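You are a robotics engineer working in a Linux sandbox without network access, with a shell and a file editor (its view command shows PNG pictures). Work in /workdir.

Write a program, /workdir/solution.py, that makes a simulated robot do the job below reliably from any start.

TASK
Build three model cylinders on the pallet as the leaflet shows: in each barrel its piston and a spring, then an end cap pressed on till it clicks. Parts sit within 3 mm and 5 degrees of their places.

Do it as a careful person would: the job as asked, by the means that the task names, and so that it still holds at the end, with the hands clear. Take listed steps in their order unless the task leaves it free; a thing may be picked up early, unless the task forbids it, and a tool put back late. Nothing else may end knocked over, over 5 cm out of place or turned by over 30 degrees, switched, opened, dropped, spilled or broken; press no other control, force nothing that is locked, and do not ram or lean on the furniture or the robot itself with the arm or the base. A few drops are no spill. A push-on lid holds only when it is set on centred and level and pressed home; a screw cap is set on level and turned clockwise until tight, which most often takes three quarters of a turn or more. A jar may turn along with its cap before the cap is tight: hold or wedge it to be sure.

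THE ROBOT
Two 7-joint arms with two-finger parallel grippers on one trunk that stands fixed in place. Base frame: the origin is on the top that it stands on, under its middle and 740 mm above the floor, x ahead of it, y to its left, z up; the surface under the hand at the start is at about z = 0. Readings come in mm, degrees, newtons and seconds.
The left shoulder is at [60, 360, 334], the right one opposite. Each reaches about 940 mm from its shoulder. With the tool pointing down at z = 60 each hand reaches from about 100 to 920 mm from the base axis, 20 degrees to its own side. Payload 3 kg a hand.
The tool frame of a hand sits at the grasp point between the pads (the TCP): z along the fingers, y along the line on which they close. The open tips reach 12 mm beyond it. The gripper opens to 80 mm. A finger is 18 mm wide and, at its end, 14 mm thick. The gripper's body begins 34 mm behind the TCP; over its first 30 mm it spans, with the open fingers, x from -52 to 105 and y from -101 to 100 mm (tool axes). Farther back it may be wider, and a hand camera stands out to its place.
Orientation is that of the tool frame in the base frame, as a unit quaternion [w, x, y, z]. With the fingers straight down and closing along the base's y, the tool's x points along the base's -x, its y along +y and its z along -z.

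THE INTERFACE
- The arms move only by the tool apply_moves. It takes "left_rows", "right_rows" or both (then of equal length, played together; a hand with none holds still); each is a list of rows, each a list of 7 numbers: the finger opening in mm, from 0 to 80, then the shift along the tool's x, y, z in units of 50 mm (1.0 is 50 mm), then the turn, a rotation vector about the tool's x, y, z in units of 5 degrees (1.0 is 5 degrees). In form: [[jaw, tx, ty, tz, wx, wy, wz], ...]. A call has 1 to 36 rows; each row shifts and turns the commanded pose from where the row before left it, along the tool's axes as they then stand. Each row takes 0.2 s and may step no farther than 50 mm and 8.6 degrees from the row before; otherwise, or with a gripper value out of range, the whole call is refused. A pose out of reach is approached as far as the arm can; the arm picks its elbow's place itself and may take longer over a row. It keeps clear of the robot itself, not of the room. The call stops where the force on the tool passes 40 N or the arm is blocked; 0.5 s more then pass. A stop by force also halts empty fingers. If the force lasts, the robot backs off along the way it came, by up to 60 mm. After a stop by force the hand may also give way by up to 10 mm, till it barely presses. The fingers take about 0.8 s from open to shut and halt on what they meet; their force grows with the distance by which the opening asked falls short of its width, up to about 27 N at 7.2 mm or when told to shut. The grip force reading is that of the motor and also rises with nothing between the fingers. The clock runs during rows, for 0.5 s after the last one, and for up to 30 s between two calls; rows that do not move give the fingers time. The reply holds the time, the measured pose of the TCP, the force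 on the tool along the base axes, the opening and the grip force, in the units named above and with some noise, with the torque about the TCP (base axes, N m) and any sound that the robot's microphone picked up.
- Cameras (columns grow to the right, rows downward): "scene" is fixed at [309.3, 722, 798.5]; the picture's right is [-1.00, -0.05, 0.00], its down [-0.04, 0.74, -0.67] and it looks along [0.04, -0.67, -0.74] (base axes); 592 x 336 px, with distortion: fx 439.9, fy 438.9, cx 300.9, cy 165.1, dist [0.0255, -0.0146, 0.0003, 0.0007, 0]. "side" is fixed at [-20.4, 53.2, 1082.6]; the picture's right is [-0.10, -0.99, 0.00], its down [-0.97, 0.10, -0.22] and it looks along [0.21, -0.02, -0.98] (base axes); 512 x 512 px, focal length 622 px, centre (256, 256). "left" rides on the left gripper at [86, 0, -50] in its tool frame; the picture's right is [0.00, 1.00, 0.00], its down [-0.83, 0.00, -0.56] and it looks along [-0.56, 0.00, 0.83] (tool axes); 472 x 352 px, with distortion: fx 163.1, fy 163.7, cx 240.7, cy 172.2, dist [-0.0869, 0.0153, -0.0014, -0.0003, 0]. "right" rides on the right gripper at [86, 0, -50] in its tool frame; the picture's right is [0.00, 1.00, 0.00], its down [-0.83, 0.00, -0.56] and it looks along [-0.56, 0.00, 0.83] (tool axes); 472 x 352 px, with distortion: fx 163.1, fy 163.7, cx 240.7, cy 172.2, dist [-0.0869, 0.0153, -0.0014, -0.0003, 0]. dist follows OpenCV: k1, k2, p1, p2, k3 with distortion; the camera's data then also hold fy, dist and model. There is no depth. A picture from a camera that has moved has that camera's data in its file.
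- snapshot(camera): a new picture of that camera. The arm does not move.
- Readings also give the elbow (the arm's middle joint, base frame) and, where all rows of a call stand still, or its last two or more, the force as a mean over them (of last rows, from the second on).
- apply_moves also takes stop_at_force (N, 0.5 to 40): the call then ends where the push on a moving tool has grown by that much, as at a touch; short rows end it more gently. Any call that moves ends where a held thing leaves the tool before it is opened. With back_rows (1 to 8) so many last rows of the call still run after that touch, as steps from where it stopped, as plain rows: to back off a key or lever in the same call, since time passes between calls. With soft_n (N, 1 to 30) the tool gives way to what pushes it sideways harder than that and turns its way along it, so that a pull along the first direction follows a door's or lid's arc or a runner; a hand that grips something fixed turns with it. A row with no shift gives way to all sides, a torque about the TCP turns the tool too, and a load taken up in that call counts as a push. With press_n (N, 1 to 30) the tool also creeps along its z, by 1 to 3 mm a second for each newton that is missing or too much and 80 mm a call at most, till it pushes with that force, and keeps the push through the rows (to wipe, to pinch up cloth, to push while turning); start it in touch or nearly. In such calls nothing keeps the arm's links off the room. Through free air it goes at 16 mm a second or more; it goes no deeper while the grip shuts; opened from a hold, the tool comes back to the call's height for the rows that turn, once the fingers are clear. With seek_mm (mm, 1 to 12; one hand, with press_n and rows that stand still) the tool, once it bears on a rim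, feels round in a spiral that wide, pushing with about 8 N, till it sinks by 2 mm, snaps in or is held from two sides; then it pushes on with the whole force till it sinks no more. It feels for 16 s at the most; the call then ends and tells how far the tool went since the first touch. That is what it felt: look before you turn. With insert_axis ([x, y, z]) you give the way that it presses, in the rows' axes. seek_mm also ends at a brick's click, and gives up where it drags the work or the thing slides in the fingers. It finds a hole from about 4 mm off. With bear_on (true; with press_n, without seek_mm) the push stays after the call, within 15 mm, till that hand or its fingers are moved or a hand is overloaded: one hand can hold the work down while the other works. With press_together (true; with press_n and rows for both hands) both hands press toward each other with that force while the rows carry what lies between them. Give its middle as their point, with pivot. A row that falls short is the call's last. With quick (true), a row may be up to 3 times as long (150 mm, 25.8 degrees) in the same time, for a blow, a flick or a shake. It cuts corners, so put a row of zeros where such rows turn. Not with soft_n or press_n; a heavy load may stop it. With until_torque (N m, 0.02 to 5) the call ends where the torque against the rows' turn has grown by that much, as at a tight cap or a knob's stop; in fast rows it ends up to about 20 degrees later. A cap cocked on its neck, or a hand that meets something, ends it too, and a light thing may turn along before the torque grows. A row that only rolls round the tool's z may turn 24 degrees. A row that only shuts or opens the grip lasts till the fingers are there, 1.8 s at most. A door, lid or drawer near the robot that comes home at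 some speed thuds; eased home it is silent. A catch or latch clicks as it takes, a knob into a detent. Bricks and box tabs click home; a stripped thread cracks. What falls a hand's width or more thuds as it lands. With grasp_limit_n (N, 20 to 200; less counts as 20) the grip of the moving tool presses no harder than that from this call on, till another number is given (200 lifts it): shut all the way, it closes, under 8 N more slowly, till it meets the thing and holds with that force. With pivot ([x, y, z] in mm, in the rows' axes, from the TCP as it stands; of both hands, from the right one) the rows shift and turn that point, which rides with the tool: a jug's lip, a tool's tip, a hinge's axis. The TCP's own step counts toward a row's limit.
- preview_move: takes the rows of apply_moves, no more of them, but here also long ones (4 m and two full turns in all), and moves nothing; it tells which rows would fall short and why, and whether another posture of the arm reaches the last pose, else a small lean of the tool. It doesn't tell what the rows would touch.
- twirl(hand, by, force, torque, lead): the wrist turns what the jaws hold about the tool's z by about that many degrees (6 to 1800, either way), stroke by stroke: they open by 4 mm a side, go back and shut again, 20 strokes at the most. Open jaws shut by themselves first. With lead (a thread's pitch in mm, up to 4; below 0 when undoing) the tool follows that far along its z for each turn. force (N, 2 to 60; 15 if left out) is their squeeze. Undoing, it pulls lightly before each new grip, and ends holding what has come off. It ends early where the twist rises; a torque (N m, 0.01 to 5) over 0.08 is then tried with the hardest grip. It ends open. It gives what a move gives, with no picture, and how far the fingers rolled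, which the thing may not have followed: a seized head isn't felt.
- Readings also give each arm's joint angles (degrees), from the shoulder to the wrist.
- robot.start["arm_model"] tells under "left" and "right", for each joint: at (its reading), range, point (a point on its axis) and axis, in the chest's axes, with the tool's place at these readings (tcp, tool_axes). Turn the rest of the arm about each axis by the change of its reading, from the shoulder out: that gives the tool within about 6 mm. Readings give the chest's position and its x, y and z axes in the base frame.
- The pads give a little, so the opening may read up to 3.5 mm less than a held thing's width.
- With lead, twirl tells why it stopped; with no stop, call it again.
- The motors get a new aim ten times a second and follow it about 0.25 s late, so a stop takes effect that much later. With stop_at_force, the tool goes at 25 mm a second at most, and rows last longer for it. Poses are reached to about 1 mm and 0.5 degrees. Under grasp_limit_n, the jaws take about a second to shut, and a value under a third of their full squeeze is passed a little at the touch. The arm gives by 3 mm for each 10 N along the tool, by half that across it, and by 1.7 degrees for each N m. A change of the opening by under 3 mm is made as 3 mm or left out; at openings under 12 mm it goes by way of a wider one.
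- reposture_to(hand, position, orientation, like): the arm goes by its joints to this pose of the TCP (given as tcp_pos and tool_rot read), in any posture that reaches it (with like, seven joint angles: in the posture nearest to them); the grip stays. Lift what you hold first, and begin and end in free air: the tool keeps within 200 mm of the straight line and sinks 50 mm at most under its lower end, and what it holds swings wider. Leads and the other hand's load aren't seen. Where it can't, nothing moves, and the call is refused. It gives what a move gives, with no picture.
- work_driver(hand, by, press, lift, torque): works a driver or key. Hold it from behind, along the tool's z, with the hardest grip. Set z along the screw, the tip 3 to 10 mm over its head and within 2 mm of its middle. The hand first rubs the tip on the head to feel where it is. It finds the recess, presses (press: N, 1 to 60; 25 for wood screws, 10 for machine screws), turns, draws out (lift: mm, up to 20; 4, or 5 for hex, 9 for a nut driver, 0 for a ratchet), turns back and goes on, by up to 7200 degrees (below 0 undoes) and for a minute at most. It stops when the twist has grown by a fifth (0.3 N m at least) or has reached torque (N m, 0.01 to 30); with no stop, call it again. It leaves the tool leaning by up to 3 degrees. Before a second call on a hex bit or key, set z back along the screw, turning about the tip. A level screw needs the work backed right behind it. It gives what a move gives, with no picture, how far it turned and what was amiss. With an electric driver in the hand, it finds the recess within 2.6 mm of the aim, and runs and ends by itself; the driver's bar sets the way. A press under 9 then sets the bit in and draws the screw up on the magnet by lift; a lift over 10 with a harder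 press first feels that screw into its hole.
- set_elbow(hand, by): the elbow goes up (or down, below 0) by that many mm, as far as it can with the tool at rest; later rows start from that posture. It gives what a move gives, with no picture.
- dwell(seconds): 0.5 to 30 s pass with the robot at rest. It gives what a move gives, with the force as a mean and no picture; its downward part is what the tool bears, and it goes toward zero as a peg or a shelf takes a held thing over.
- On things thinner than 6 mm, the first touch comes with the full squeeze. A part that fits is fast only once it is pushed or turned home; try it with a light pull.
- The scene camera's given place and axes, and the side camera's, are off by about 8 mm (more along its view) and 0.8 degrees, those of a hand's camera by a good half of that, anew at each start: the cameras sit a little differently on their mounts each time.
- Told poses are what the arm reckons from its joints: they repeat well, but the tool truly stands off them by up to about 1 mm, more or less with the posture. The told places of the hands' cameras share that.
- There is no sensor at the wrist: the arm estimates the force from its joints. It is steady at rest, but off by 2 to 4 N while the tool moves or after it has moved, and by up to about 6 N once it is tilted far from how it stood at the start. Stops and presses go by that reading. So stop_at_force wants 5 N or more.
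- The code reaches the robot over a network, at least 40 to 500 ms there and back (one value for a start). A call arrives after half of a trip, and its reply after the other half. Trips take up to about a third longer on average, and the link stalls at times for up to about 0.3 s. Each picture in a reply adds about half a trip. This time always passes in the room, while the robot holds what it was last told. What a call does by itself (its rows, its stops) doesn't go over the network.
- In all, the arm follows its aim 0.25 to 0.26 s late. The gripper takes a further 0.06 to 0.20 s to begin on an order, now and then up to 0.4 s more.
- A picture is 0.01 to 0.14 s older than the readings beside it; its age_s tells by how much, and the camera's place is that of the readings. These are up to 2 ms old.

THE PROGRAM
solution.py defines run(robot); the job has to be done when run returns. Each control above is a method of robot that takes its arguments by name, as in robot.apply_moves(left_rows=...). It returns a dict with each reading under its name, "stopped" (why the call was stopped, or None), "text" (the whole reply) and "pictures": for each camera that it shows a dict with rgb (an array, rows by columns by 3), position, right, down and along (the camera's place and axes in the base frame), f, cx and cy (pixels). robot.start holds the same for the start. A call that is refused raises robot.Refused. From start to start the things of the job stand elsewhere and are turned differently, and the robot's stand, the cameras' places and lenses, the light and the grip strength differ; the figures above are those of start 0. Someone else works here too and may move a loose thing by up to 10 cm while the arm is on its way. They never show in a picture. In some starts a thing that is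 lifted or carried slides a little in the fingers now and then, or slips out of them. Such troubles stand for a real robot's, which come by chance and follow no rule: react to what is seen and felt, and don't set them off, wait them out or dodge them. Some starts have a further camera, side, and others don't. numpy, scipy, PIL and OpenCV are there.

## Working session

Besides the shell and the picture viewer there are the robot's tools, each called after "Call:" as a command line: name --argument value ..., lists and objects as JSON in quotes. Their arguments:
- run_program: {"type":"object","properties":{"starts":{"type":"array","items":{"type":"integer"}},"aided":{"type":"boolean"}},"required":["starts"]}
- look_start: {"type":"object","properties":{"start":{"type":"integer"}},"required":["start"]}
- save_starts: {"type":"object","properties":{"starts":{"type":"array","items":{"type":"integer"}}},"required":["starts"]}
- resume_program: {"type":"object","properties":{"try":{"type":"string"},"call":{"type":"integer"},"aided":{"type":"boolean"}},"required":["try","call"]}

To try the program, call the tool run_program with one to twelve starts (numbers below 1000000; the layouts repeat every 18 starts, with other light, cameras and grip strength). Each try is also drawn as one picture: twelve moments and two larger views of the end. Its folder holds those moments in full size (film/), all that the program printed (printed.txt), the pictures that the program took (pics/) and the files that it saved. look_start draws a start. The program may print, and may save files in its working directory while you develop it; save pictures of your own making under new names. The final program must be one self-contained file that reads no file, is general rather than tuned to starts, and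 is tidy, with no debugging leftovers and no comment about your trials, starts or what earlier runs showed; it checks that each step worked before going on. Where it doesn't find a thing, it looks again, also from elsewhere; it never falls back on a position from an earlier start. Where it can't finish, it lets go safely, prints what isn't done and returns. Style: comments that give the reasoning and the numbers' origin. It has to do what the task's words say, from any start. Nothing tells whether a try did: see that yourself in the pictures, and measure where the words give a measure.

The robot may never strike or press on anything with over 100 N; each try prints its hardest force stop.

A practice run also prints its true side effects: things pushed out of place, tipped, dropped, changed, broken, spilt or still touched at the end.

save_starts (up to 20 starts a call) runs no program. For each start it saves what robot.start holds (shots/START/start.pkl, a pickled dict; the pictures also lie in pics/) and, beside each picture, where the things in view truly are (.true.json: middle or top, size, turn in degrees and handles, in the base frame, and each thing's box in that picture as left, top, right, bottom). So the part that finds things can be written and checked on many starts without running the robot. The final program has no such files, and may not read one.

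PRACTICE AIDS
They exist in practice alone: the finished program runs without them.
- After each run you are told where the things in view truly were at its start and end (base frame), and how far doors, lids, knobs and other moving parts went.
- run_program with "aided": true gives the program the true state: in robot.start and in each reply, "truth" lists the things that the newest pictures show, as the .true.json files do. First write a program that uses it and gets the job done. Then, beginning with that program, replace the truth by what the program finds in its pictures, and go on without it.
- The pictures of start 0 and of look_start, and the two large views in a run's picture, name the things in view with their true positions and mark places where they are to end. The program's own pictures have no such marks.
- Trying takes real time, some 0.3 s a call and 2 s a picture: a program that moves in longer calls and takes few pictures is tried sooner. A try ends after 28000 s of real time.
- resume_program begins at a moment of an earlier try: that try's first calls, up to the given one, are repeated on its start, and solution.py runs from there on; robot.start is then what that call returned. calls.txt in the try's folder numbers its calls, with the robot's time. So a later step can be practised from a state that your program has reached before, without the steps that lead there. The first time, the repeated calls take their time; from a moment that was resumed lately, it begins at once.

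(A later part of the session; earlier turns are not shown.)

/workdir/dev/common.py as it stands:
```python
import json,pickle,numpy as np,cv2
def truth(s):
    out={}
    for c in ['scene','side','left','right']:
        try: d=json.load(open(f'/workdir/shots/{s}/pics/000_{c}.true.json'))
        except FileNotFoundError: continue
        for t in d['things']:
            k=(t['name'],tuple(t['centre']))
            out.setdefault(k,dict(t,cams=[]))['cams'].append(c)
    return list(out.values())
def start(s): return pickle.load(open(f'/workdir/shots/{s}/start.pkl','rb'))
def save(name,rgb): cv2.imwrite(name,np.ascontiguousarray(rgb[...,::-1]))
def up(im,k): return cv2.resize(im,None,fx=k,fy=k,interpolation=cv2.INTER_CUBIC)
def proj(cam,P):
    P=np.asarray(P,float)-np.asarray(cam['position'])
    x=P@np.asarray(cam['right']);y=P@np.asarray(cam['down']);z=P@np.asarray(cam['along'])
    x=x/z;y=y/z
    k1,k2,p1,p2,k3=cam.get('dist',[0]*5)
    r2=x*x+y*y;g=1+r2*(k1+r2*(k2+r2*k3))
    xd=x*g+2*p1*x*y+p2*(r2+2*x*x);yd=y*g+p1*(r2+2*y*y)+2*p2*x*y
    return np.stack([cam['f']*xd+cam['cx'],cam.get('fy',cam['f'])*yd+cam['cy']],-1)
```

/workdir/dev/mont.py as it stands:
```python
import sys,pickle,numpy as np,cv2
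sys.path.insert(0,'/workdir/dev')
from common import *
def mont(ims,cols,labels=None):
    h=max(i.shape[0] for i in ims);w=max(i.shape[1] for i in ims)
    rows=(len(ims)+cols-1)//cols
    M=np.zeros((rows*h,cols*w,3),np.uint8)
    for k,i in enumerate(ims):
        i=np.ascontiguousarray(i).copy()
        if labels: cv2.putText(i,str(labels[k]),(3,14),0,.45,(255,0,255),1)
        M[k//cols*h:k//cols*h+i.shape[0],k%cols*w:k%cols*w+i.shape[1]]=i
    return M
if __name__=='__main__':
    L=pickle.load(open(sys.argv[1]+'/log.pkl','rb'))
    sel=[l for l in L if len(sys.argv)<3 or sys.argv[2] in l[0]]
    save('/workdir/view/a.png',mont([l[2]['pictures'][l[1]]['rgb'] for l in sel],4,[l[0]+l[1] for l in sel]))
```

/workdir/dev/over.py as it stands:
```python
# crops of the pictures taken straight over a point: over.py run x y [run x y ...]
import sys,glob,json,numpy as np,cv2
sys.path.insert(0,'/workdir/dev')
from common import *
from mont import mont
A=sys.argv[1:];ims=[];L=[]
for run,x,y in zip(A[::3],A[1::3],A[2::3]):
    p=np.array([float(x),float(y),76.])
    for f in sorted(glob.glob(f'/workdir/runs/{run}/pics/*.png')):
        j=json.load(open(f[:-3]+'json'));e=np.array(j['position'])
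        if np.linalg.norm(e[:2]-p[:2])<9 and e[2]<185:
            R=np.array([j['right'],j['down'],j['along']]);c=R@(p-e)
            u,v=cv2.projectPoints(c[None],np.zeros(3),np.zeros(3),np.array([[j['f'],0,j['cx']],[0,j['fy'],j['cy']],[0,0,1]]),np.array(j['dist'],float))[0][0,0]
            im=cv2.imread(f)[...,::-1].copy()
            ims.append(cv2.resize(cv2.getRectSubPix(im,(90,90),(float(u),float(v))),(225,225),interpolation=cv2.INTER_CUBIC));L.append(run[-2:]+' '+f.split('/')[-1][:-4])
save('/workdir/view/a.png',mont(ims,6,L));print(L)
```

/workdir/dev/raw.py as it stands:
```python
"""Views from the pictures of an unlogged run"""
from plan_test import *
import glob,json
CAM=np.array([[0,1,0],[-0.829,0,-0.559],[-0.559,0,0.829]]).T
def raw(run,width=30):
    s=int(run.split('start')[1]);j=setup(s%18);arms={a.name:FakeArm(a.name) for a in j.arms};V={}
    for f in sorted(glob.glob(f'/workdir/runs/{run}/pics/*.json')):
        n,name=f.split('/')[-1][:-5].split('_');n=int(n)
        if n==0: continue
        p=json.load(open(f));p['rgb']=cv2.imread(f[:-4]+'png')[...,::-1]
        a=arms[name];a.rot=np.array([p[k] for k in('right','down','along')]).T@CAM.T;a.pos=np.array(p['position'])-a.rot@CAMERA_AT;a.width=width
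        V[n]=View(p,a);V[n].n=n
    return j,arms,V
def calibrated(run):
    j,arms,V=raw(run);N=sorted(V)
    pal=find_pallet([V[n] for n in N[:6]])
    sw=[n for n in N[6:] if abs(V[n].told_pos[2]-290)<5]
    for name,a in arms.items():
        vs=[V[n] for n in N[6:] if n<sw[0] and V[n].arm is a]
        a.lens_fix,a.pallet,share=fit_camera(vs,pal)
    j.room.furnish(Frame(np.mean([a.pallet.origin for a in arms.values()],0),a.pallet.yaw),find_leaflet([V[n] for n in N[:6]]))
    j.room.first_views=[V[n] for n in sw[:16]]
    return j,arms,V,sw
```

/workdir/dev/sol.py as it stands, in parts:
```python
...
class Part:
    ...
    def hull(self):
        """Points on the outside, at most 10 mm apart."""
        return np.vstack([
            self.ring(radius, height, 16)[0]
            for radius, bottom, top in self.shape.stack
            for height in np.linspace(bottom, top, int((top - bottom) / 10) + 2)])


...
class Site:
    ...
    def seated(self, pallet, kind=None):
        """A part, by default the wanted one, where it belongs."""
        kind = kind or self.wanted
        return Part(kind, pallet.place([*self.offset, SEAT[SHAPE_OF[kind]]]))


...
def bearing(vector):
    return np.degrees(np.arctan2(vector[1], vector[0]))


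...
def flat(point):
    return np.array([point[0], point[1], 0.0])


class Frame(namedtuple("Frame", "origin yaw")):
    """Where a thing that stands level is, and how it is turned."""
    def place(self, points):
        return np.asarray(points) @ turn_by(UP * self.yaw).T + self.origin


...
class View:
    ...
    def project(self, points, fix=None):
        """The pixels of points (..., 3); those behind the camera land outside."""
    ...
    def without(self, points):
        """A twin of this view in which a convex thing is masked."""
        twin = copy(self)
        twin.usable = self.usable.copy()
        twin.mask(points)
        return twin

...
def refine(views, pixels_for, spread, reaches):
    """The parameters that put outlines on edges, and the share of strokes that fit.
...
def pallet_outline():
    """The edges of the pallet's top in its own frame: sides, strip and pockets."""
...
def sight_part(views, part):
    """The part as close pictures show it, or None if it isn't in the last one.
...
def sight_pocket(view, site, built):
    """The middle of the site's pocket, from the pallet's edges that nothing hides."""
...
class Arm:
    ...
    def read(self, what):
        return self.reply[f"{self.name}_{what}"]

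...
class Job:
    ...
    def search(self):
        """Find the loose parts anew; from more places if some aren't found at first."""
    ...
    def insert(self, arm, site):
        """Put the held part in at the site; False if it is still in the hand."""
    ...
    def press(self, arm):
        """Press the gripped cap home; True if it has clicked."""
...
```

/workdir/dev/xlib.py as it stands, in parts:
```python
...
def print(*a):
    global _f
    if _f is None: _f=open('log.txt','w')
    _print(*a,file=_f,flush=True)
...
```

Call:
run_program --starts '[93,94,95,96,97,98,66,67,68,69,70,777001]'

```text
start 93: the program ran to its end; ended at 727 s after 558 calls; force stops 0; side effects: none; picture: runs/036_start93/film.png
truly, at the start (base frame, mm): red cylinder barrel middle [303.0, 184.0, 16.0], turned 4.0 degrees; brass rod piston middle [417.0, -13.0, 22.0], turned -179.0 degrees; return spring middle [303.0, 312.0, 9.0], turned -119.0 degrees; black cylinder barrel middle [395.0, -85.0, 16.0], turned 126.0 degrees; nylon rod piston middle [94.0, 50.0, 22.0], turned 42.0 degrees; return spring middle [295.0, 263.0, 9.0], turned 49.0 degrees; silver cylinder barrel middle [269.0, -202.0, 16.0], turned 134.0 degrees; brass rod piston middle [300.0, -140.0, 22.0], turned -51.0 degrees; return spring middle [500.0, -227.0, 9.0], turned -124.0 degrees; cylinder end cap middle [422.0, 203.0, 6.0], turned -79.0 degrees; cylinder end cap middle [463.0, 352.0, 6.0], turned -74.0 degrees; cylinder end cap middle [362.0, -274.0, 6.0], turned -72.0 degrees; leaflet middle [598.0, 93.0, 133.0], turned -85.0 degrees; build pallet middle [290.0, 30.0, 30.0], turned -90.0 degrees
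truly, at the end (base frame, mm): red cylinder barrel middle [260.0, 83.0, 63.0], turned -22.0 degrees; brass rod piston middle [260.0, 83.0, 73.0], turned 167.0 degrees; return spring middle [318.0, -24.0, 68.0], turned -138.0 degrees; black cylinder barrel middle [261.0, -23.0, 63.0], turned 171.0 degrees; nylon rod piston middle [261.0, -23.0, 73.0], turned 19.0 degrees; return spring middle [260.0, -24.0, 68.0], turned 46.0 degrees; silver cylinder barrel middle [319.0, -23.0, 63.0], turned 150.0 degrees; brass rod piston middle [319.0, -23.0, 73.0], turned -56.0 degrees; return spring middle [259.0, 83.0, 68.0], turned -89.0 degrees; cylinder end cap middle [260.0, 83.0, 83.0], turned -106.0 degrees; cylinder end cap middle [261.0, -23.0, 83.0], turned -92.0 degrees; cylinder end cap middle [319.0, -23.0, 83.0], turned -51.0 degrees

start 94: the program ran to its end; ended at 735 s after 562 calls; force stops 0; side effects: none; picture: runs/036_start94/film.png
truly, at the start (base frame, mm): red cylinder barrel middle [268.0, 186.0, 16.0], turned -2.0 degrees; brass rod piston middle [414.0, 223.0, 22.0], turned -113.0 degrees; return spring middle [211.0, 151.0, 9.0], turned -17.0 degrees; black cylinder barrel middle [365.0, -239.0, 16.0], turned 98.0 degrees; nylon rod piston middle [198.0, -257.0, 22.0], turned -67.0 degrees; return spring middle [208.0, 318.0, 9.0], turned -68.0 degrees; silver cylinder barrel middle [436.0, -274.0, 16.0], turned 70.0 degrees; brass rod piston middle [313.0, -190.0, 22.0], turned 6.0 degrees; return spring middle [369.0, -146.0, 9.0], turned 89.0 degrees; cylinder end cap middle [404.0, 111.0, 6.0], turned 25.0 degrees; cylinder end cap middle [249.0, 478.0, 6.0], turned -117.0 degrees; cylinder end cap middle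 [412.0, -34.0, 6.0], turned -112.0 degrees; leaflet middle [573.0, 51.0, 133.0], turned -92.0 degrees; build pallet middle [290.0, 30.0, 30.0], turned -90.0 degrees
truly, at the end (base frame, mm): red cylinder barrel middle [261.0, 83.0, 63.0], turned -27.0 degrees; brass rod piston middle [261.0, 83.0, 73.0], turned -149.0 degrees; return spring middle [262.0, -23.0, 68.0], turned -66.0 degrees; black cylinder barrel middle [261.0, -23.0, 63.0], turned 93.0 degrees; nylon rod piston middle [261.0, -22.0, 73.0], turned 19.0 degrees; return spring middle [319.0, -24.0, 68.0], turned 172.0 degrees; silver cylinder barrel middle [319.0, -23.0, 63.0], turned 91.0 degrees; brass rod piston middle [319.0, -24.0, 73.0], turned 11.0 degrees; return spring middle [261.0, 84.0, 68.0], turned 51.0 degrees; cylinder end cap middle [261.0, 83.0, 83.0], turned 40.0 degrees; cylinder end cap middle [319.0, -23.0, 83.0], turned -167.0 degrees; cylinder end cap middle [261.0, -23.0, 83.0], turned -86.0 degrees

start 95: the program ran to its end; ended at 667 s after 557 calls; force stops 0; side effects: none; picture: runs/036_start95/film.png
truly, at the start (base frame, mm): red cylinder barrel middle [170.0, 167.0, 16.0], turned 34.0 degrees; brass rod piston middle [77.0, 58.0, 22.0], turned -12.0 degrees; return spring middle [344.0, 178.0, 9.0], turned -25.0 degrees; black cylinder barrel middle [464.0, -262.0, 16.0], turned 6.0 degrees; nylon rod piston middle [393.0, -82.0, 22.0], turned -118.0 degrees; return spring middle [282.0, 252.0, 9.0], turned -138.0 degrees; silver cylinder barrel middle [168.0, -111.0, 16.0], turned 5.0 degrees; brass rod piston middle [209.0, -223.0, 22.0], turned -125.0 degrees; return spring middle [161.0, -203.0, 9.0], turned 69.0 degrees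; cylinder end cap middle [201.0, 289.0, 6.0], turned 160.0 degrees; cylinder end cap middle [405.0, 382.0, 6.0], turned 69.0 degrees; cylinder end cap middle [375.0, -178.0, 6.0], turned -120.0 degrees; leaflet middle [550.0, 11.0, 133.0], turned -90.0 degrees; build pallet middle [290.0, 30.0, 30.0], turned -90.0 degrees
truly, at the end (base frame, mm): red cylinder barrel middle [261.0, 84.0, 63.0], turned -1.0 degrees; brass rod piston middle [319.0, -23.0, 73.0], turned -62.0 degrees; return spring middle [318.0, -23.0, 68.0], turned 12.0 degrees; black cylinder barrel middle [260.0, -22.0, 63.0], turned 12.0 degrees; nylon rod piston middle [260.0, -23.0, 73.0], turned -162.0 degrees; return spring middle [260.0, 84.0, 68.0], turned -143.0 degrees; silver cylinder barrel middle [319.0, -22.0, 63.0], turned 41.0 degrees; brass rod piston middle [261.0, 83.0, 73.0], turned -81.0 degrees; return spring middle [260.0, -23.0, 68.0], turned 106.0 degrees; cylinder end cap middle [319.0, -22.0, 83.0], turned 43.0 degrees; cylinder end cap middle [260.0, -22.0, 83.0], turned 41.0 degrees; cylinder end cap middle [261.0, 84.0, 83.0], turned -137.0 degrees

start 96: the program ran to its end; ended at 774 s after 655 calls; force stops 0; side effects: none; picture: runs/036_start96/film.png
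truly, at the start (base frame, mm): red cylinder barrel middle [92.0, 159.0, 16.0], turned -40.0 degrees; brass rod piston middle [349.0, 236.0, 22.0], turned 142.0 degrees; return spring middle [362.0, 92.0, 9.0], turned -61.0 degrees; black cylinder barrel middle [129.0, -106.0, 16.0], turned 43.0 degrees; nylon rod piston middle [316.0, -152.0, 22.0], turned 12.0 degrees; return spring middle [289.0, 296.0, 9.0], turned -51.0 degrees; silver cylinder barrel middle [346.0, 1.0, 16.0], turned -149.0 degrees; brass rod piston middle [40.0, -166.0, 22.0], turned -153.0 degrees; return spring middle [235.0, -206.0, 9.0], turned 165.0 degrees; cylinder end cap middle [352.0, 156.0, 6.0], turned 23.0 degrees; cylinder end cap middle [405.0, 322.0, 6.0], turned 25.0 degrees; cylinder end cap middle [354.0, -245.0, 6.0], turned 70.0 degrees; leaflet middle [542.0, 34.0, 133.0], turned -82.0 degrees
truly, at the end (base frame, mm): red cylinder barrel middle [211.0, 32.0, 63.0], turned -55.0 degrees; brass rod piston middle [269.0, -73.0, 73.0], turned 170.0 degrees; return spring middle [212.0, -73.0, 68.0], turned -97.0 degrees; black cylinder barrel middle [211.0, -73.0, 63.0], turned -1.0 degrees; nylon rod piston middle [211.0, -73.0, 73.0], turned -13.0 degrees; return spring middle [268.0, -73.0, 68.0], turned -74.0 degrees; silver cylinder barrel middle [269.0, -73.0, 63.0], turned 165.0 degrees; brass rod piston middle [211.0, 33.0, 73.0], turned -138.0 degrees; return spring middle [212.0, 32.0, 68.0], turned 169.0 degrees; cylinder end cap middle [211.0, 32.0, 83.0], turned 28.0 degrees; cylinder end cap middle [211.0, -73.0, 83.0], turned 5.0 degrees; cylinder end cap middle [269.0, -73.0, 83.0], turned 78.0 degrees

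start 97: the program ran to its end; ended at 905 s after 726 calls; force stops 0; side effects: none; picture: runs/036_start97/film.png
truly, at the start (base frame, mm): red cylinder barrel middle [409.0, 241.0, 16.0], turned 136.0 degrees; brass rod piston middle [262.0, 223.0, 22.0], turned -61.0 degrees; return spring middle [326.0, 181.0, 9.0], turned 93.0 degrees; black cylinder barrel middle [249.0, -335.0, 16.0], turned 57.0 degrees; nylon rod piston middle [254.0, -264.0, 22.0], turned 116.0 degrees; return spring middle [330.0, 319.0, 9.0], turned 10.0 degrees; silver cylinder barrel middle [186.0, -45.0, 16.0], turned 91.0 degrees; brass rod piston middle [196.0, -112.0, 22.0], turned -116.0 degrees; return spring middle [288.0, -167.0, 9.0], turned -169.0 degrees; cylinder end cap middle [216.0, 298.0, 6.0], turned 137.0 degrees; cylinder end cap middle [211.0, 371.0, 6.0], turned -70.0 degrees; cylinder end cap middle [399.0, -290.0, 6.0], turned -29.0 degrees; leaflet middle [606.0, -28.0, 133.0], turned -75.0 degrees; build pallet middle [290.0, 30.0, 30.0], turned -90.0 degrees
truly, at the end (base frame, mm): red cylinder barrel middle [261.0, 83.0, 63.0], turned 101.0 degrees; brass rod piston middle [320.0, -23.0, 73.0], turned -129.0 degrees; return spring middle [321.0, -24.0, 68.0], turned 106.0 degrees; black cylinder barrel middle [261.0, -23.0, 63.0], turned 51.0 degrees; nylon rod piston middle [262.0, -23.0, 73.0], turned 120.0 degrees; return spring middle [261.0, 83.0, 68.0], turned 5.0 degrees; silver cylinder barrel middle [319.0, -23.0, 63.0], turned 32.0 degrees; brass rod piston middle [261.0, 83.0, 73.0], turned -98.0 degrees; return spring middle [262.0, -24.0, 68.0], turned -163.0 degrees; cylinder end cap middle [261.0, -23.0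, 83.0], turned -15.0 degrees; cylinder end cap middle [319.0, -23.0, 83.0], turned 123.0 degrees; cylinder end cap middle [261.0, 83.0, 83.0], turned -30.0 degrees

start 98: the program ran to its end; ended at 809 s after 644 calls; force stops 0; side effects: none; picture: runs/036_start98/film.png
truly, at the start (base frame, mm): red cylinder barrel middle [346.0, 238.0, 16.0], turned 64.0 degrees; brass rod piston middle [231.0, 182.0, 22.0], turned -11.0 degrees; return spring middle [283.0, 290.0, 9.0], turned 75.0 degrees; black cylinder barrel middle [169.0, -110.0, 16.0], turned 80.0 degrees; nylon rod piston middle [400.0, -63.0, 22.0], turned 19.0 degrees; return spring middle [419.0, 319.0, 9.0], turned -178.0 degrees; silver cylinder barrel middle [284.0, -323.0, 16.0], turned -93.0 degrees; brass rod piston middle [299.0, -239.0, 22.0], turned -139.0 degrees; return spring middle [294.0, -152.0, 9.0], turned -34.0 degrees; cylinder end cap middle [223.0, 270.0, 6.0], turned -73.0 degrees; cylinder end cap middle [307.0, 428.0, 6.0], turned -150.0 degrees; cylinder end cap middle [358.0, -345.0, 6.0], turned -132.0 degrees; leaflet middle [593.0, -20.0, 133.0], turned -105.0 degrees; build pallet middle [290.0, 30.0, 30.0], turned -90.0 degrees
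truly, at the end (base frame, mm): red cylinder barrel middle [261.0, 83.0, 63.0], turned 60.0 degrees; brass rod piston middle [320.0, -23.0, 73.0], turned -43.0 degrees; return spring middle [321.0, -23.0, 68.0], turned 41.0 degrees; black cylinder barrel middle [262.0, -23.0, 63.0], turned 115.0 degrees; nylon rod piston middle [262.0, -23.0, 73.0], turned 34.0 degrees; return spring middle [261.0, 84.0, 68.0], turned 136.0 degrees; silver cylinder barrel middle [320.0, -23.0, 63.0], turned -60.0 degrees; brass rod piston middle [261.0, 83.0, 73.0], turned -134.0 degrees; return spring middle [262.0, -22.0, 68.0], turned -15.0 degrees; cylinder end cap middle [261.0, 83.0, 83.0], turned -142.0 degrees; cylinder end cap middle [320.0, -23.0, 83.0], turned 167.0 degrees; cylinder end cap middle [262.0, -23.0, 83.0], turned -99.0 degrees

start 66: the program ran to its end; ended at 730 s after 523 calls; force stops 0; side effects: none; picture: runs/036_start66/film.png
truly, at the start (base frame, mm): red cylinder barrel middle [174.0, 140.0, 16.0], turned 30.0 degrees; brass rod piston middle [155.0, 25.0, 22.0], turned -100.0 degrees; return spring middle [333.0, 143.0, 9.0], turned 56.0 degrees; black cylinder barrel middle [396.0, -102.0, 16.0], turned -24.0 degrees; nylon rod piston middle [383.0, -373.0, 22.0], turned -172.0 degrees; return spring middle [244.0, 217.0, 9.0], turned 98.0 degrees; silver cylinder barrel middle [396.0, -225.0, 16.0], turned 22.0 degrees; brass rod piston middle [461.0, -248.0, 22.0], turned 70.0 degrees; return spring middle [334.0, -224.0, 9.0], turned -38.0 degrees; cylinder end cap middle [162.0, 222.0, 6.0], turned 120.0 degrees; cylinder end cap middle [318.0, 401.0, 6.0], turned 111.0 degrees; cylinder end cap middle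 [116.0, -83.0, 6.0], turned 160.0 degrees; leaflet middle [580.0, 40.0, 133.0], turned -96.0 degrees
truly, at the end (base frame, mm): red cylinder barrel middle [261.0, 32.0, 63.0], turned 6.0 degrees; brass rod piston middle [321.0, -73.0, 73.0], turned -119.0 degrees; return spring middle [320.0, -72.0, 68.0], turned 99.0 degrees; black cylinder barrel middle [262.0, -74.0, 63.0], turned 23.0 degrees; nylon rod piston middle [263.0, -74.0, 73.0], turned -125.0 degrees; return spring middle [261.0, 32.0, 68.0], turned 95.0 degrees; silver cylinder barrel middle [321.0, -73.0, 63.0], turned 39.0 degrees; brass rod piston middle [261.0, 32.0, 73.0], turned 106.0 degrees; return spring middle [264.0, -74.0, 68.0], turned -7.0 degrees; cylinder end cap middle [262.0, -74.0, 83.0], turned 41.0 degrees; cylinder end cap middle [321.0, -73.0, 83.0], turned 45.0 degrees; cylinder end cap middle [261.0, 32.0, 83.0], turned 116.0 degrees

start 67: the program ran to its end; ended at 800 s after 638 calls; force stops 0; side effects: none; picture: runs/036_start67/film.png
truly, at the start (base frame, mm): red cylinder barrel middle [402.0, 47.0, 16.0], turned 48.0 degrees; brass rod piston middle [391.0, 146.0, 22.0], turned 27.0 degrees; return spring middle [237.0, 191.0, 9.0], turned -104.0 degrees; black cylinder barrel middle [378.0, -259.0, 16.0], turned -171.0 degrees; nylon rod piston middle [425.0, -76.0, 22.0], turned 22.0 degrees; return spring middle [119.0, 215.0, 9.0], turned -148.0 degrees; silver cylinder barrel middle [352.0, -451.0, 16.0], turned -42.0 degrees; brass rod piston middle [119.0, -36.0, 22.0], turned 50.0 degrees; return spring middle [189.0, -100.0, 9.0], turned 42.0 degrees; cylinder end cap middle [345.0, 226.0, 6.0], turned 79.0 degrees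; cylinder end cap middle [323.0, 315.0, 6.0], turned -161.0 degrees; cylinder end cap middle [196.0, -374.0, 6.0], turned -4.0 degrees; leaflet middle [576.0, -83.0, 133.0], turned -88.0 degrees; build pallet middle [290.0, -20.0, 30.0], turned -90.0 degrees
truly, at the end (base frame, mm): red cylinder barrel middle [261.0, 33.0, 63.0], turned 72.0 degrees; brass rod piston middle [261.0, 33.0, 73.0], turned 4.0 degrees; return spring middle [262.0, 34.0, 68.0], turned -111.0 degrees; black cylinder barrel middle [261.0, -73.0, 63.0], turned -135.0 degrees; nylon rod piston middle [261.0, -72.0, 73.0], turned 34.0 degrees; silver cylinder barrel middle [319.0, -72.0, 63.0], turned -5.0 degrees; brass rod piston middle [319.0, -73.0, 73.0], turned 62.0 degrees; return spring middle [261.0, -72.0, 68.0], turned -23.0 degrees; cylinder end cap middle [261.0, 33.0, 83.0], turned 87.0 degrees; cylinder end cap middle [261.0, -73.0, 83.0], turned 178.0 degrees; cylinder end cap middle [319.0, -72.0, 83.0], turned 166.0 degrees

start 68: the program ran to its end; ended at 986 s after 737 calls; force stops 0; side effects: none; picture: runs/036_start68/film.png
truly, at the start (base frame, mm): red cylinder barrel middle [139.0, 86.0, 16.0], turned 14.0 degrees; brass rod piston middle [397.0, 95.0, 22.0], turned -6.0 degrees; return spring middle [102.0, 183.0, 9.0], turned -52.0 degrees; black cylinder barrel middle [95.0, -223.0, 16.0], turned -155.0 degrees; nylon rod piston middle [315.0, -144.0, 22.0], turned -149.0 degrees; return spring middle [219.0, 311.0, 9.0], turned -158.0 degrees; silver cylinder barrel middle [412.0, -20.0, 16.0], turned -66.0 degrees; brass rod piston middle [449.0, -113.0, 22.0], turned 128.0 degrees; return spring middle [433.0,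 -208.0, 9.0], turned -25.0 degrees; cylinder end cap middle [383.0, 220.0, 6.0], turned -97.0 degrees; cylinder end cap middle [333.0, 358.0, 6.0], turned 112.0 degrees; cylinder end cap middle [271.0, -49.0, 6.0], turned -27.0 degrees; leaflet middle [576.0, 203.0, 133.0], turned -86.0 degrees; build pallet middle [290.0, 130.0, 30.0], turned -90.0 degrees
truly, at the end (base frame, mm): red cylinder barrel middle [261.0, 182.0, 63.0], turned 72.0 degrees; brass rod piston middle [320.0, 77.0, 73.0], turned -16.0 degrees; return spring middle [261.0, 77.0, 68.0], turned -75.0 degrees; black cylinder barrel middle [262.0, 76.0, 63.0], turned 115.0 degrees; nylon rod piston middle [262.0, 76.0, 73.0], turned -124.0 degrees; return spring middle [319.0, 77.0, 68.0], turned 87.0 degrees; silver cylinder barrel middle [320.0, 77.0, 63.0], turned -67.0 degrees; brass rod piston middle [261.0, 182.0, 73.0], turned 153.0 degrees; return spring middle [261.0, 183.0, 68.0], turned -22.0 degrees; cylinder end cap middle [320.0, 77.0, 83.0], turned 104.0 degrees; cylinder end cap middle [262.0, 76.0, 83.0], turned 93.0 degrees; cylinder end cap middle [261.0, 182.0, 83.0], turned -30.0 degrees
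truly, parts that move: brown spares box inner wall turns from 90 (shut) to 0 (open) degrees: -0 at the start, -0 to -0 on the way, -0 at the end; brown spares box wall top turns from 90 (shut) to 0 (open) degrees: -0 at the start, -0 to -0 on the way, -0 at the end

start 69: the program ran to its end; ended at 1102 s after 707 calls; force stops 0; side effects: none; picture: runs/036_start69/film.png
truly, at the start (base frame, mm): red cylinder barrel middle [192.0, 231.0, 16.0], turned 47.0 degrees; brass rod piston middle [148.0, 5.0, 22.0], turned 60.0 degrees; return spring middle [207.0, 99.0, 9.0], turned 114.0 degrees; black cylinder barrel middle [184.0, -256.0, 16.0], turned 127.0 degrees; nylon rod piston middle [383.0, -171.0, 22.0], turned 127.0 degrees; return spring middle [219.0, 425.0, 9.0], turned -168.0 degrees; silver cylinder barrel middle [345.0, -240.0, 16.0], turned 177.0 degrees; brass rod piston middle [235.0, -182.0, 22.0], turned 160.0 degrees; return spring middle [349.0, -331.0, 9.0], turned 126.0 degrees; cylinder end cap middle [212.0, 160.0, 6.0], turned -4.0 degrees; cylinder end cap middle [383.0, 398.0, 6.0], turned -84.0 degrees; cylinder end cap middle [280.0, -452.0, 6.0], turned 178.0 degrees; leaflet middle [588.0, -62.0, 133.0], turned -86.0 degrees; build pallet middle [290.0, -20.0, 30.0], turned -90.0 degrees
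truly, at the end (base frame, mm): red cylinder barrel middle [261.0, 33.0, 63.0], turned -7.0 degrees; brass rod piston middle [319.0, -73.0, 73.0], turned -59.0 degrees; return spring middle [261.0, 32.0, 68.0], turned -170.0 degrees; black cylinder barrel middle [261.0, -73.0, 63.0], turned -139.0 degrees; nylon rod piston middle [261.0, -73.0, 73.0], turned 112.0 degrees; return spring middle [318.0, -73.0, 68.0], turned 31.0 degrees; silver cylinder barrel middle [319.0, -73.0, 63.0], turned -178.0 degrees; brass rod piston middle [261.0, 32.0, 73.0], turned 176.0 degrees; return spring middle [261.0, -74.0, 68.0], turned 165.0 degrees; cylinder end cap middle [261.0, 33.0, 83.0], turned -19.0 degrees; cylinder end cap middle [261.0, -73.0, 83.0], turned -114.0 degrees; cylinder end cap middle [319.0, -73.0, 83.0], turned -125.0 degrees

start 70: the program ran to its end; ended at 641 s after 581 calls; force stops 0; side effects: none; picture: runs/036_start70/film.png
truly, at the start (base frame, mm): red cylinder barrel middle [348.0, 151.0, 16.0], turned 147.0 degrees; brass rod piston middle [181.0, 36.0, 22.0], turned -141.0 degrees; return spring middle [419.0, 210.0, 9.0], turned -53.0 degrees; black cylinder barrel middle [398.0, -153.0, 16.0], turned -47.0 degrees; nylon rod piston middle [415.0, -82.0, 22.0], turned 13.0 degrees; return spring middle [359.0, 211.0, 9.0], turned -36.0 degrees; silver cylinder barrel middle [275.0, -331.0, 16.0], turned -52.0 degrees; brass rod piston middle [200.0, -139.0, 22.0], turned -98.0 degrees; return spring middle [384.0, -381.0, 9.0], turned -44.0 degrees; cylinder end cap middle [151.0, 215.0, 6.0], turned 11.0 degrees; cylinder end cap middle [300.0, 329.0, 6.0], turned -70.0 degrees; cylinder end cap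 middle [329.0, -231.0, 6.0], turned 96.0 degrees; leaflet middle [553.0, -150.0, 133.0], turned -91.0 degrees
truly, at the end (base frame, mm): red cylinder barrel middle [261.0, 33.0, 63.0], turned 152.0 degrees; brass rod piston middle [318.0, -73.0, 73.0], turned -155.0 degrees; return spring middle [262.0, 32.0, 68.0], turned -77.0 degrees; black cylinder barrel middle [261.0, -73.0, 63.0], turned -6.0 degrees; nylon rod piston middle [261.0, -73.0, 73.0], turned -12.0 degrees; return spring middle [260.0, -74.0, 68.0], turned -51.0 degrees; silver cylinder barrel middle [319.0, -73.0, 63.0], turned -47.0 degrees; brass rod piston middle [261.0, 33.0, 73.0], turned -54.0 degrees; return spring middle [319.0, -74.0, 68.0], turned -15.0 degrees; cylinder end cap middle [319.0, -73.0, 83.0], turned -70.0 degrees; cylinder end cap middle [261.0, 33.0, 83.0], turned -76.0 degrees; cylinder end cap middle [261.0, -73.0, 83.0], turned 114.0 degrees

start 777001: the program ran to its end; ended at 820 s after 680 calls; force stops 0; side effects: none; picture: runs/036_start777001/film.png
truly, at the start (base frame, mm): red cylinder barrel middle [402.0, 47.0, 16.0], turned 48.0 degrees; brass rod piston middle [391.0, 147.0, 22.0], turned 27.0 degrees; return spring middle [237.0, 192.0, 9.0], turned -104.0 degrees; black cylinder barrel middle [378.0, -259.0, 16.0], turned -171.0 degrees; nylon rod piston middle [425.0, -76.0, 22.0], turned 22.0 degrees; return spring middle [119.0, 215.0, 9.0], turned -148.0 degrees; silver cylinder barrel middle [352.0, -450.0, 16.0], turned -42.0 degrees; brass rod piston middle [119.0, -36.0, 22.0], turned 50.0 degrees; return spring middle [189.0, -100.0, 9.0], turned 42.0 degrees; cylinder end cap middle [345.0, 226.0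, 6.0], turned 79.0 degrees; cylinder end cap middle [323.0, 316.0, 6.0], turned -161.0 degrees; cylinder end cap middle [197.0, -374.0, 6.0], turned -4.0 degrees; leaflet middle [576.0, -82.0, 133.0], turned -88.0 degrees
truly, at the end (base frame, mm): red cylinder barrel middle [261.0, 33.0, 63.0], turned 73.0 degrees; brass rod piston middle [261.0, 33.0, 73.0], turned 2.0 degrees; return spring middle [260.0, 33.0, 68.0], turned -115.0 degrees; black cylinder barrel middle [261.0, -73.0, 63.0], turned -137.0 degrees; nylon rod piston middle [261.0, -73.0, 73.0], turned 36.0 degrees; silver cylinder barrel middle [319.0, -73.0, 63.0], turned -3.0 degrees; brass rod piston middle [319.0, -73.0, 73.0], turned 91.0 degrees; return spring middle [261.0, -73.0, 68.0], turned -24.0 degrees; cylinder end cap middle [261.0, 33.0, 83.0], turned 85.0 degrees; cylinder end cap middle [261.0, -73.0, 83.0], turned 180.0 degrees; cylinder end cap middle [319.0, -73.0, 83.0], turned 143.0 degrees
```

```bash
cd /workdir && for s in 93 94 95 96 97 98 66 67 68 69 70 777001; do echo -n "$s:[$(cat runs/036_start$s/printed.txt | head -5)] "; done; echo; python3 dev/over.py 036_start67 319 -73 036_start777001 319 -73 && cp view/a.png view/b.png && python3 dev/over.py 036_start66 261 -73 036_start66 319 -73 036_start66 261 33
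```

```text
93:[] 94:[] 95:[] 96:[] 97:[] 98:[] 66:[] 67:[] 68:[] 69:[] 70:[] 777001:[] 
['67 446_right', '67 659_left', '67 663_left', '67 675_left', '67 685_left', '01 406_right', '01 516_right', '01 707_left', '01 711_left', '01 727_left']
['66 207_right', '66 289_right', '66 373_left', '66 474_right', '66 478_right', '66 489_right', '66 504_right', '66 233_right', '66 316_right', '66 399_left', '66 533_right', '66 537_right', '66 553_right', '66 567_right', '66 180_right', '66 259_right', '66 344_right', '66 425_left', '66 429_left', '66 443_left']
```

View /workdir/view/b.png

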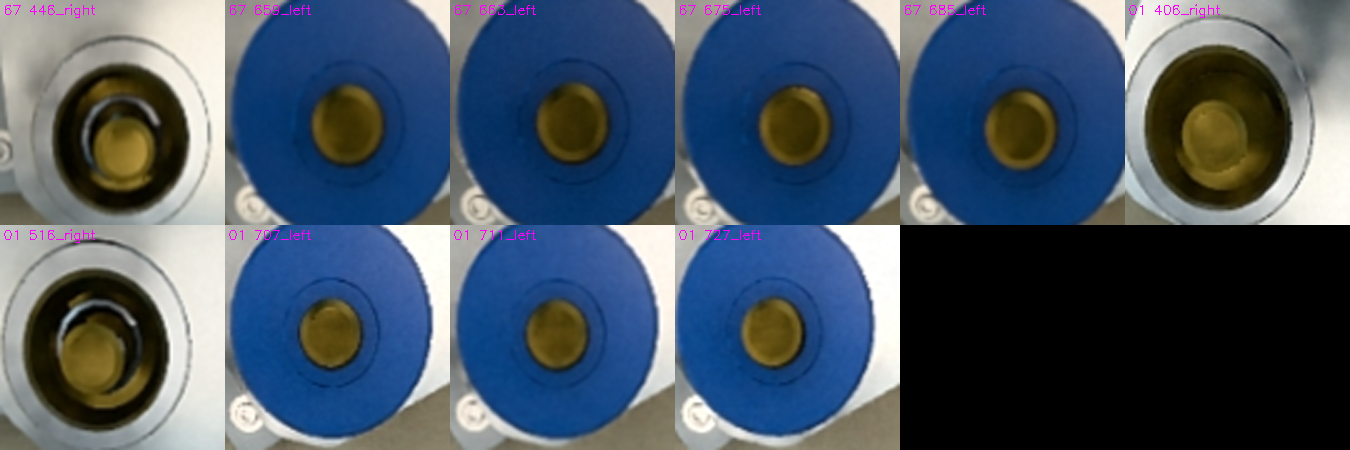

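```bash
cd /workdir && cat > dev/t_66.py <<'EOF'
import sys
sys.path.insert(0,'/workdir/dev')
from raw import *
np.set_printoptions(suppress=True,precision=2)
run=sys.argv[1]
j,arms,V,sw=calibrated(run)
for n,a in arms.items(): print(n,a.lens_fix,a.pallet)
for n,v in sorted(V.items()):
    pal=v.arm.pallet
    for k,site in enumerate(j.room.sites):
        c=pal.place([*site.offset,0])
        if np.linalg.norm(flat(v.told_pos-c))<9 and v.told_pos[2]<260 and n>sw[15]:
            built=[s.seated(pal,kind) for s in j.room.sites for kind in (s.kinds[0],'cap')]
            w=v
            for p in built: w=w.without(p.hull()[::3])
            out=pallet_outline()
            by,share=refine([w],lambda v,by:v.project(Frame(pal.origin+by[:3],pal.yaw+by[3]).place(out)),[2,2,1,1],(3,2,2))
            pocket=sight_pocket(v,site,built)
            p=sight_part([v],site.seated(pal,'cap' if n>int(sys.argv[2]) else site.kinds[0]))
            print(n,v.arm.name[0],k,'z',int(v.told_pos[2]),'yaw',int(bearing(v.tool_rot[:,1])-90),'pallet moved',by,round(share,2),'pocket',(pocket-c)[:2],'part-pocket',p and (p.foot-pocket)[:2])
EOF
python3 dev/t_66.py 036_start66 420; grep -h "pallet" runs/036_start66/pics/*.true.json 2>/dev/null | head -1 | cut -c1-100; ls runs/036_start66/pics | head -5
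```

```text
left [ 0.85  0.02  9.83 -0.02  0.13  0.16] Frame(origin=array([290.04, -19.84,   0.  ]), yaw=np.float64(0.286555770657859))
right [-1.89 -1.92 -2.95 -0.31  0.    0.35] Frame(origin=array([291.25, -20.14,   0.  ]), yaw=np.float64(0.1681864408137736))
166 r 0 z 201 yaw 45 pallet moved [ 0.21  0.35 -0.16  0.02] 1.0 pocket [0.18 0.33] part-pocket [0.77 1.75]
180 r 0 z 165 yaw 45 pallet moved [ 0.37  0.18 -0.08  0.04] 0.98 pocket [0.34 0.15] part-pocket [ 0.42 -0.35]
197 r 1 z 201 yaw 45 pallet moved [0.02 0.2  0.35 0.01] 0.93 pocket [0.03 0.2 ] part-pocket [0.98 0.86]
207 r 1 z 166 yaw 45 pallet moved [-0.05  0.22  0.14 -0.01] 0.98 pocket [-0.05  0.23] part-pocket [ 0.12 -0.76]
223 r 2 z 201 yaw 30 pallet moved [ 0.44 -0.14 -0.22  0.07] 0.96 pocket [ 0.5  -0.11] part-pocket [1.67 0.14]
233 r 2 z 165 yaw 30 pallet moved [ 0.11 -0.3  -0.4   0.09] 0.98 pocket [ 0.18 -0.26] part-pocket [ 0.75 -0.25]
249 r 0 z 202 yaw 44 pallet moved [ 0.23  0.35 -0.03 -0.06] 0.99 pocket [0.27 0.38] part-pocket [ 0.48 -0.33]
259 r 0 z 165 yaw 45 pallet moved [ 0.21  0.2  -0.22 -0.08] 0.95 pocket [0.28 0.22] part-pocket [ 0.53 -0.36]
275 r 1 z 201 yaw 45 pallet moved [0.1  0.1  0.02 0.09] 0.87 pocket [0.17 0.07] part-pocket [ 0.14 -0.66]
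289 r 1 z 166 yaw 45 pallet moved [0.08 0.09 0.08 0.02] 0.93 pocket [0.09 0.08] part-pocket [ 0.06 -1.25]
305 r 2 z 201 yaw 30 pallet moved [ 0.2  -0.22 -0.25  0.06] 0.95 pocket [ 0.25 -0.19] part-pocket [ 1.08 -0.21]
316 r 2 z 166 yaw 29 pallet moved [ 0.26 -0.28 -0.35  0.17] 1.0 pocket [ 0.4 -0.2] part-pocket [0.77 0.15]
332 r 0 z 200 yaw 45 pallet moved [0.47 0.06 0.03 0.03] 0.98 pocket [0.45 0.05] part-pocket [ 0.56 -0.37]
344 r 0 z 167 yaw 45 pallet moved [0.44 0.21 0.02 0.03] 0.96 pocket [0.41 0.2 ] part-pocket [ 0.5  -0.35]
364 l 1 z 199 yaw -44 pallet moved [-0.33 -0.27  0.03  0.22] 0.95 pocket [-0.14 -0.37] part-pocket [ 0.11 -0.93]
373 l 1 z 164 yaw -44 pallet moved [-0.27  0.01 -0.07  0.18] 0.92 pocket [-0.1  -0.06] part-pocket [ 0.09 -1.01]
389 l 2 z 200 yaw -29 pallet moved [-0.3  -0.46  0.01  0.12] 0.98 pocket [-0.19 -0.4 ] part-pocket [0.93 0.43]
399 l 2 z 164 yaw -29 pallet moved [-0.31 -0.41  0.01  0.16] 1.0 pocket [-0.17 -0.33] part-pocket [0.96 0.52]
414 l 0 z 200 yaw -44 pallet moved [-0.02  0.07  0.31  0.14] 0.96 pocket [-0.14  0.01] part-pocket [ 0.67 -0.08]
425 l 0 z 165 yaw -44 pallet moved [0.07 0.   0.19 0.13] 0.96 pocket [-0.05 -0.06] part-pocket [0.94 0.16]
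429 l 0 z 165 yaw -44 pallet moved [ 0.08 -0.02  0.28  0.14] 0.96 pocket [-0.04 -0.09] part-pocket [0.98 0.13]
443 l 0 z 164 yaw -44 pallet moved [ 0.03 -0.    0.1   0.16] 0.97 pocket [-0.11 -0.08] part-pocket [ 0.37 -0.06]
463 r 1 z 201 yaw 30 pallet moved [ 0.22 -0.14  0.26  0.13] 0.92 pocket [ 0.33 -0.2 ] part-pocket [-0.14 -3.45]
474 r 1 z 165 yaw 30 pallet moved [0.05 0.04 0.04 0.14] 0.98 pocket [ 0.17 -0.02] part-pocket [ 1.1  -0.32]
478 r 1 z 166 yaw 30 pallet moved [ 0.26 -0.07  0.12  0.12] 0.99 pocket [ 0.38 -0.13] part-pocket [ 1.11 -0.3 ]
489 r 1 z 165 yaw 30 pallet moved [ 0.49 -0.24  0.15  0.55] 0.98 pocket [ 0.98 -0.5 ] part-pocket [ 0.81 -0.76]
504 r 1 z 166 yaw 30 pallet moved [ 0.12 -0.41 -0.04  0.55] 0.98 pocket [ 0.61 -0.66] part-pocket [ 0.38 -0.31]
520 r 2 z 199 yaw -14 pallet moved [ 0.35 -0.75 -0.18  0.57] 0.99 pocket [ 0.84 -0.46] part-pocket [2.22 2.04]
533 r 2 z 166 yaw -14 pallet moved [ 0.22 -0.89 -0.27  0.66] 0.92 pocket [ 0.72 -0.59] part-pocket [0.62 0.77]
537 r 2 z 167 yaw 30 pallet moved [ 0.6  -0.77 -0.19  0.65] 0.96 pocket [ 1.14 -0.46] part-pocket [0.59 0.54]
553 r 2 z 166 yaw 30 pallet moved [ 0.76 -0.56 -0.31  0.71] 0.96 pocket [ 1.34 -0.22] part-pocket [ 0.54 -0.87]
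567 r 2 z 165 yaw 30 pallet moved [ 0.44 -0.79 -0.29  0.72] 0.98 pocket [ 1.03 -0.44] part-pocket [ 0.46 -0.18]
000_left.json
000_left.png
000_right.json
000_right.png
000_scene.json
```

Call:
save_starts --starts '[66]'

```text
shots/66: start.pkl, pics/000_scene.true.json, pics/000_right.true.json, pics/000_left.true.json, pics/000_side.true.json
```

```bash
cd /workdir && cat > dev/t_press.py <<'EOF'
"""lateral motion and force during the press, from logs"""
import glob,re,numpy as np
np.set_printoptions(suppress=True,precision=2,linewidth=200)
rows=[]
pat=re.compile(r'apply ([lr]) (\d+) \[([^\]]*)\] F \[([^\]]*)\] w ([\d.]+) q \[([^\]]*)\]')
def vec(s): return np.array([float(x) for x in s.replace(',',' ').split()])
for f in sorted(glob.glob('/workdir/runs/02[4-7]_*/log.txt')+glob.glob('/workdir/runs/03[2-4]_*/log.txt')):
    L=open(f).read().split('\n');idx=[i for i,l in enumerate(L) if 'STEP cap off' in l]
    for a,b in zip(idx,idx[1:]):
        M=[pat.search(l) for l in L[a:b]];M=[(m[1],int(m[2]),vec(m[3]),vec(m[4]),float(m[5]),vec(m[6])) for m in M if m]
        G=[k for k,m in enumerate(M) if 31<m[4]<37.5 and m[2][2]<100]
        if not G or any('STEP pick' in l for l in L[a:b]): continue
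        k=G[0];deep=max(G,key=lambda k:M[k][3][2]-0)
        if M[deep][3][2]-M[k][3][2]<8: continue
        sh=np.array([60,360*(1 if M[k][0]=='l' else -1)]);d=M[k][2][:2]-sh;r=np.linalg.norm(d);d/=r;t=np.array([-d[1],d[0]])*(1 if M[k][0]=='l' else -1)
        R=np.array([d,t]);off0,off1=(vec(re.search(r'off \[([^\]]*)\]',L[i])[1]) for i in(a,b))
        rows.append([r,M[k][5][6],*(R@(M[k][2]-M[k-1][2])[:2]),*(R@(M[k][3]-M[k-1][3])[:2]),*(R@(M[deep][2]-M[k][2])[:2]),*(R@(M[deep][3]-M[k][3])[:2]),M[deep][3][2]-M[k][3][2],*(R@off0),*(R@off1)])
A=np.array(rows);np.save('/workdir/dev/press.npy',A)
names='radius q7 gripdR gripdT gripFR gripFT pressdR pressdT pressFR pressFT Fz off0R off0T off1R off1T'.split()
print(len(A))
for n,c in zip(names,A.T): print(f'{n:8s} mean {c.mean():7.2f} sd {c.std():6.2f}  range {c.min():7.2f} {c.max():7.2f}')
for lo,hi in((150,270),(270,340),(340,420),(420,600)):
    s=(A[:,0]>lo)&(A[:,0]<=hi)
    if s.any(): print(lo,hi,s.sum(),'press d',A[s,6:8].mean(0),'F',A[s,8:11].mean(0),'sd',A[s,8:10].std(0),'off1',A[s,13:15].mean(0),A[s,13:15].std(0))
EOF
python3 dev/t_press.py; sed -n 474,506p runs/036_start66/calls.txt | tr '\n' ';'; cat > dev/t_pmove.py <<'EOF'
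import sys
sys.path.insert(0,'/workdir/dev')
from raw import *
np.set_printoptions(suppress=True,precision=1)
for d in sorted(glob.glob('/workdir/runs/03[56]_*')):
    run=d.split('/')[-1];j,arms,V,sw=calibrated(run);seq=[]
    for n,v in sorted(V.items()):
        pal=v.arm.pallet
        if n>sw[15] and v.told_pos[2]<180 and any(np.linalg.norm(flat(v.told_pos-pal.place([*s.offset,0])))<9 for s in j.room.sites):
            w=v
            for p in [s.seated(pal,kind) for s in j.room.sites for kind in (s.kinds[0],'cap')]: w=w.without(p.hull()[::3])
            out=pallet_outline()
            seq.append(refine([w],lambda v,by:v.project(Frame(pal.origin+by[:3],pal.yaw+by[3]).place(out)),[2,2,1,1],(3,2,2))[0])
    seq=np.array(seq);print(run,(seq[-3:].mean(0)-seq[:3].mean(0))[[0,1,3]],flush=True)
EOF
timeout 560 python3 dev/t_pmove.py | paste - - -
```

```text
36
radius   mean  428.27 sd  64.50  range  342.01  578.76
q7       mean   27.56 sd  11.27  range    5.00   50.00
gripdR   mean   -0.02 sd   0.05  range   -0.14    0.11
gripdT   mean   -0.01 sd   0.10  range   -0.56    0.09
gripFR   mean   -0.07 sd   0.27  range   -1.50    0.19
gripFT   mean   -0.02 sd   0.21  range   -0.80    0.60
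pressdR  mean    0.18 sd   0.25  range   -0.29    0.91
pressdT  mean    0.07 sd   0.30  range   -0.53    0.58
pressFR  mean   -0.97 sd   1.32  range   -4.32    1.49
pressFT  mean    0.02 sd   1.31  range   -2.65    3.05
Fz       mean   20.07 sd   3.53  range   13.70   27.00
off0R    mean   -0.01 sd   0.67  range   -1.59    1.41
off0T    mean   -0.04 sd   0.72  range   -1.62    1.30
off1R    mean    0.15 sd   0.66  range   -1.16    1.24
off1T    mean    0.13 sd   0.45  range   -1.09    0.90
340 420 16 press d [0.25 0.1 ] F [-1.31  0.01 22.08] sd [1.32 1.34] off1 [0.39 0.08] [0.54 0.42]
420 600 20 press d [0.13 0.04] F [-0.7   0.03 18.47] sd [1.26 1.28] off1 [-0.04  0.18] [0.69 0.47]
474 663.8 s snapshot;475 664.2 s preview_move;476 665.8 s apply_moves;477 666.1 s snapshot;478 667.7 s apply_moves;479 669.1 s apply_moves;480 670.8 s apply_moves;481 672.2 s apply_moves;482 675.3 s apply_moves;483 676.5 s apply_moves;484 678.1 s apply_moves;485 678.4 s preview_move;486 679.9 s apply_moves;487 680.2 s snapshot;488 680.8 s preview_move;489 681.1 s preview_move;490 684.4 s apply_moves;491 684.6 s snapshot;492 685.1 s preview_move;493 686.8 s apply_moves;494 688.4 s apply_moves;495 690.0 s apply_moves;496 691.6 s apply_moves;497 693.2 s apply_moves;498 694.9 s apply_moves;499 696.5 s apply_moves;500 697.8 s apply_moves;501 699.5 s apply_moves;502 700.8 s apply_moves;503 702.1 s apply_moves;504 702.4 s preview_move;505 704.6 s apply_moves;506 704.8 s snapshot;035_start81 [-0.2 -0.3  0.4]	035_start82 [ 0.1 -0.1  0. ]	035_start83 [ 0.6  0.2 -0.1]
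035_start84 [-0.  -0.1  0. ]	035_start85 [ 0.1 -0.2 -0. ]	035_start86 [-0.1 -0.2  0. ]
035_start87 [ 0.1 -0.3  0.2]	035_start88 [-0.1 -0.1  0.2]	035_start89 [ 0.  -0.1 -0. ]
035_start90 [ 0.1 -0.   0.1]	035_start91 [ 0.5  0.1 -0.3]	035_start92 [-0.1 -0.1  0.1]
036_start66 [ 0.5 -0.7  0.7]	036_start67 [0.5 0.3 0.4]	036_start68 [ 0.  -0.3  0.1]
036_start69 [-0.2 -0.3  0.1]	036_start70 [ 0.  -0.3 -0.1]	036_start777001 [ 0.5 -0.2  0.1]
036_start93 [-0.2 -0.4  0. ]	036_start94 [-0.2 -0.1 -0. ]	036_start95 [0.2 0.2 0. ]
036_start96 [ 0.5 -0.3 -0.1]	036_start97 [-0.3 -0.3  0.1]	036_start98 [0.2 0.1 0.2]
```

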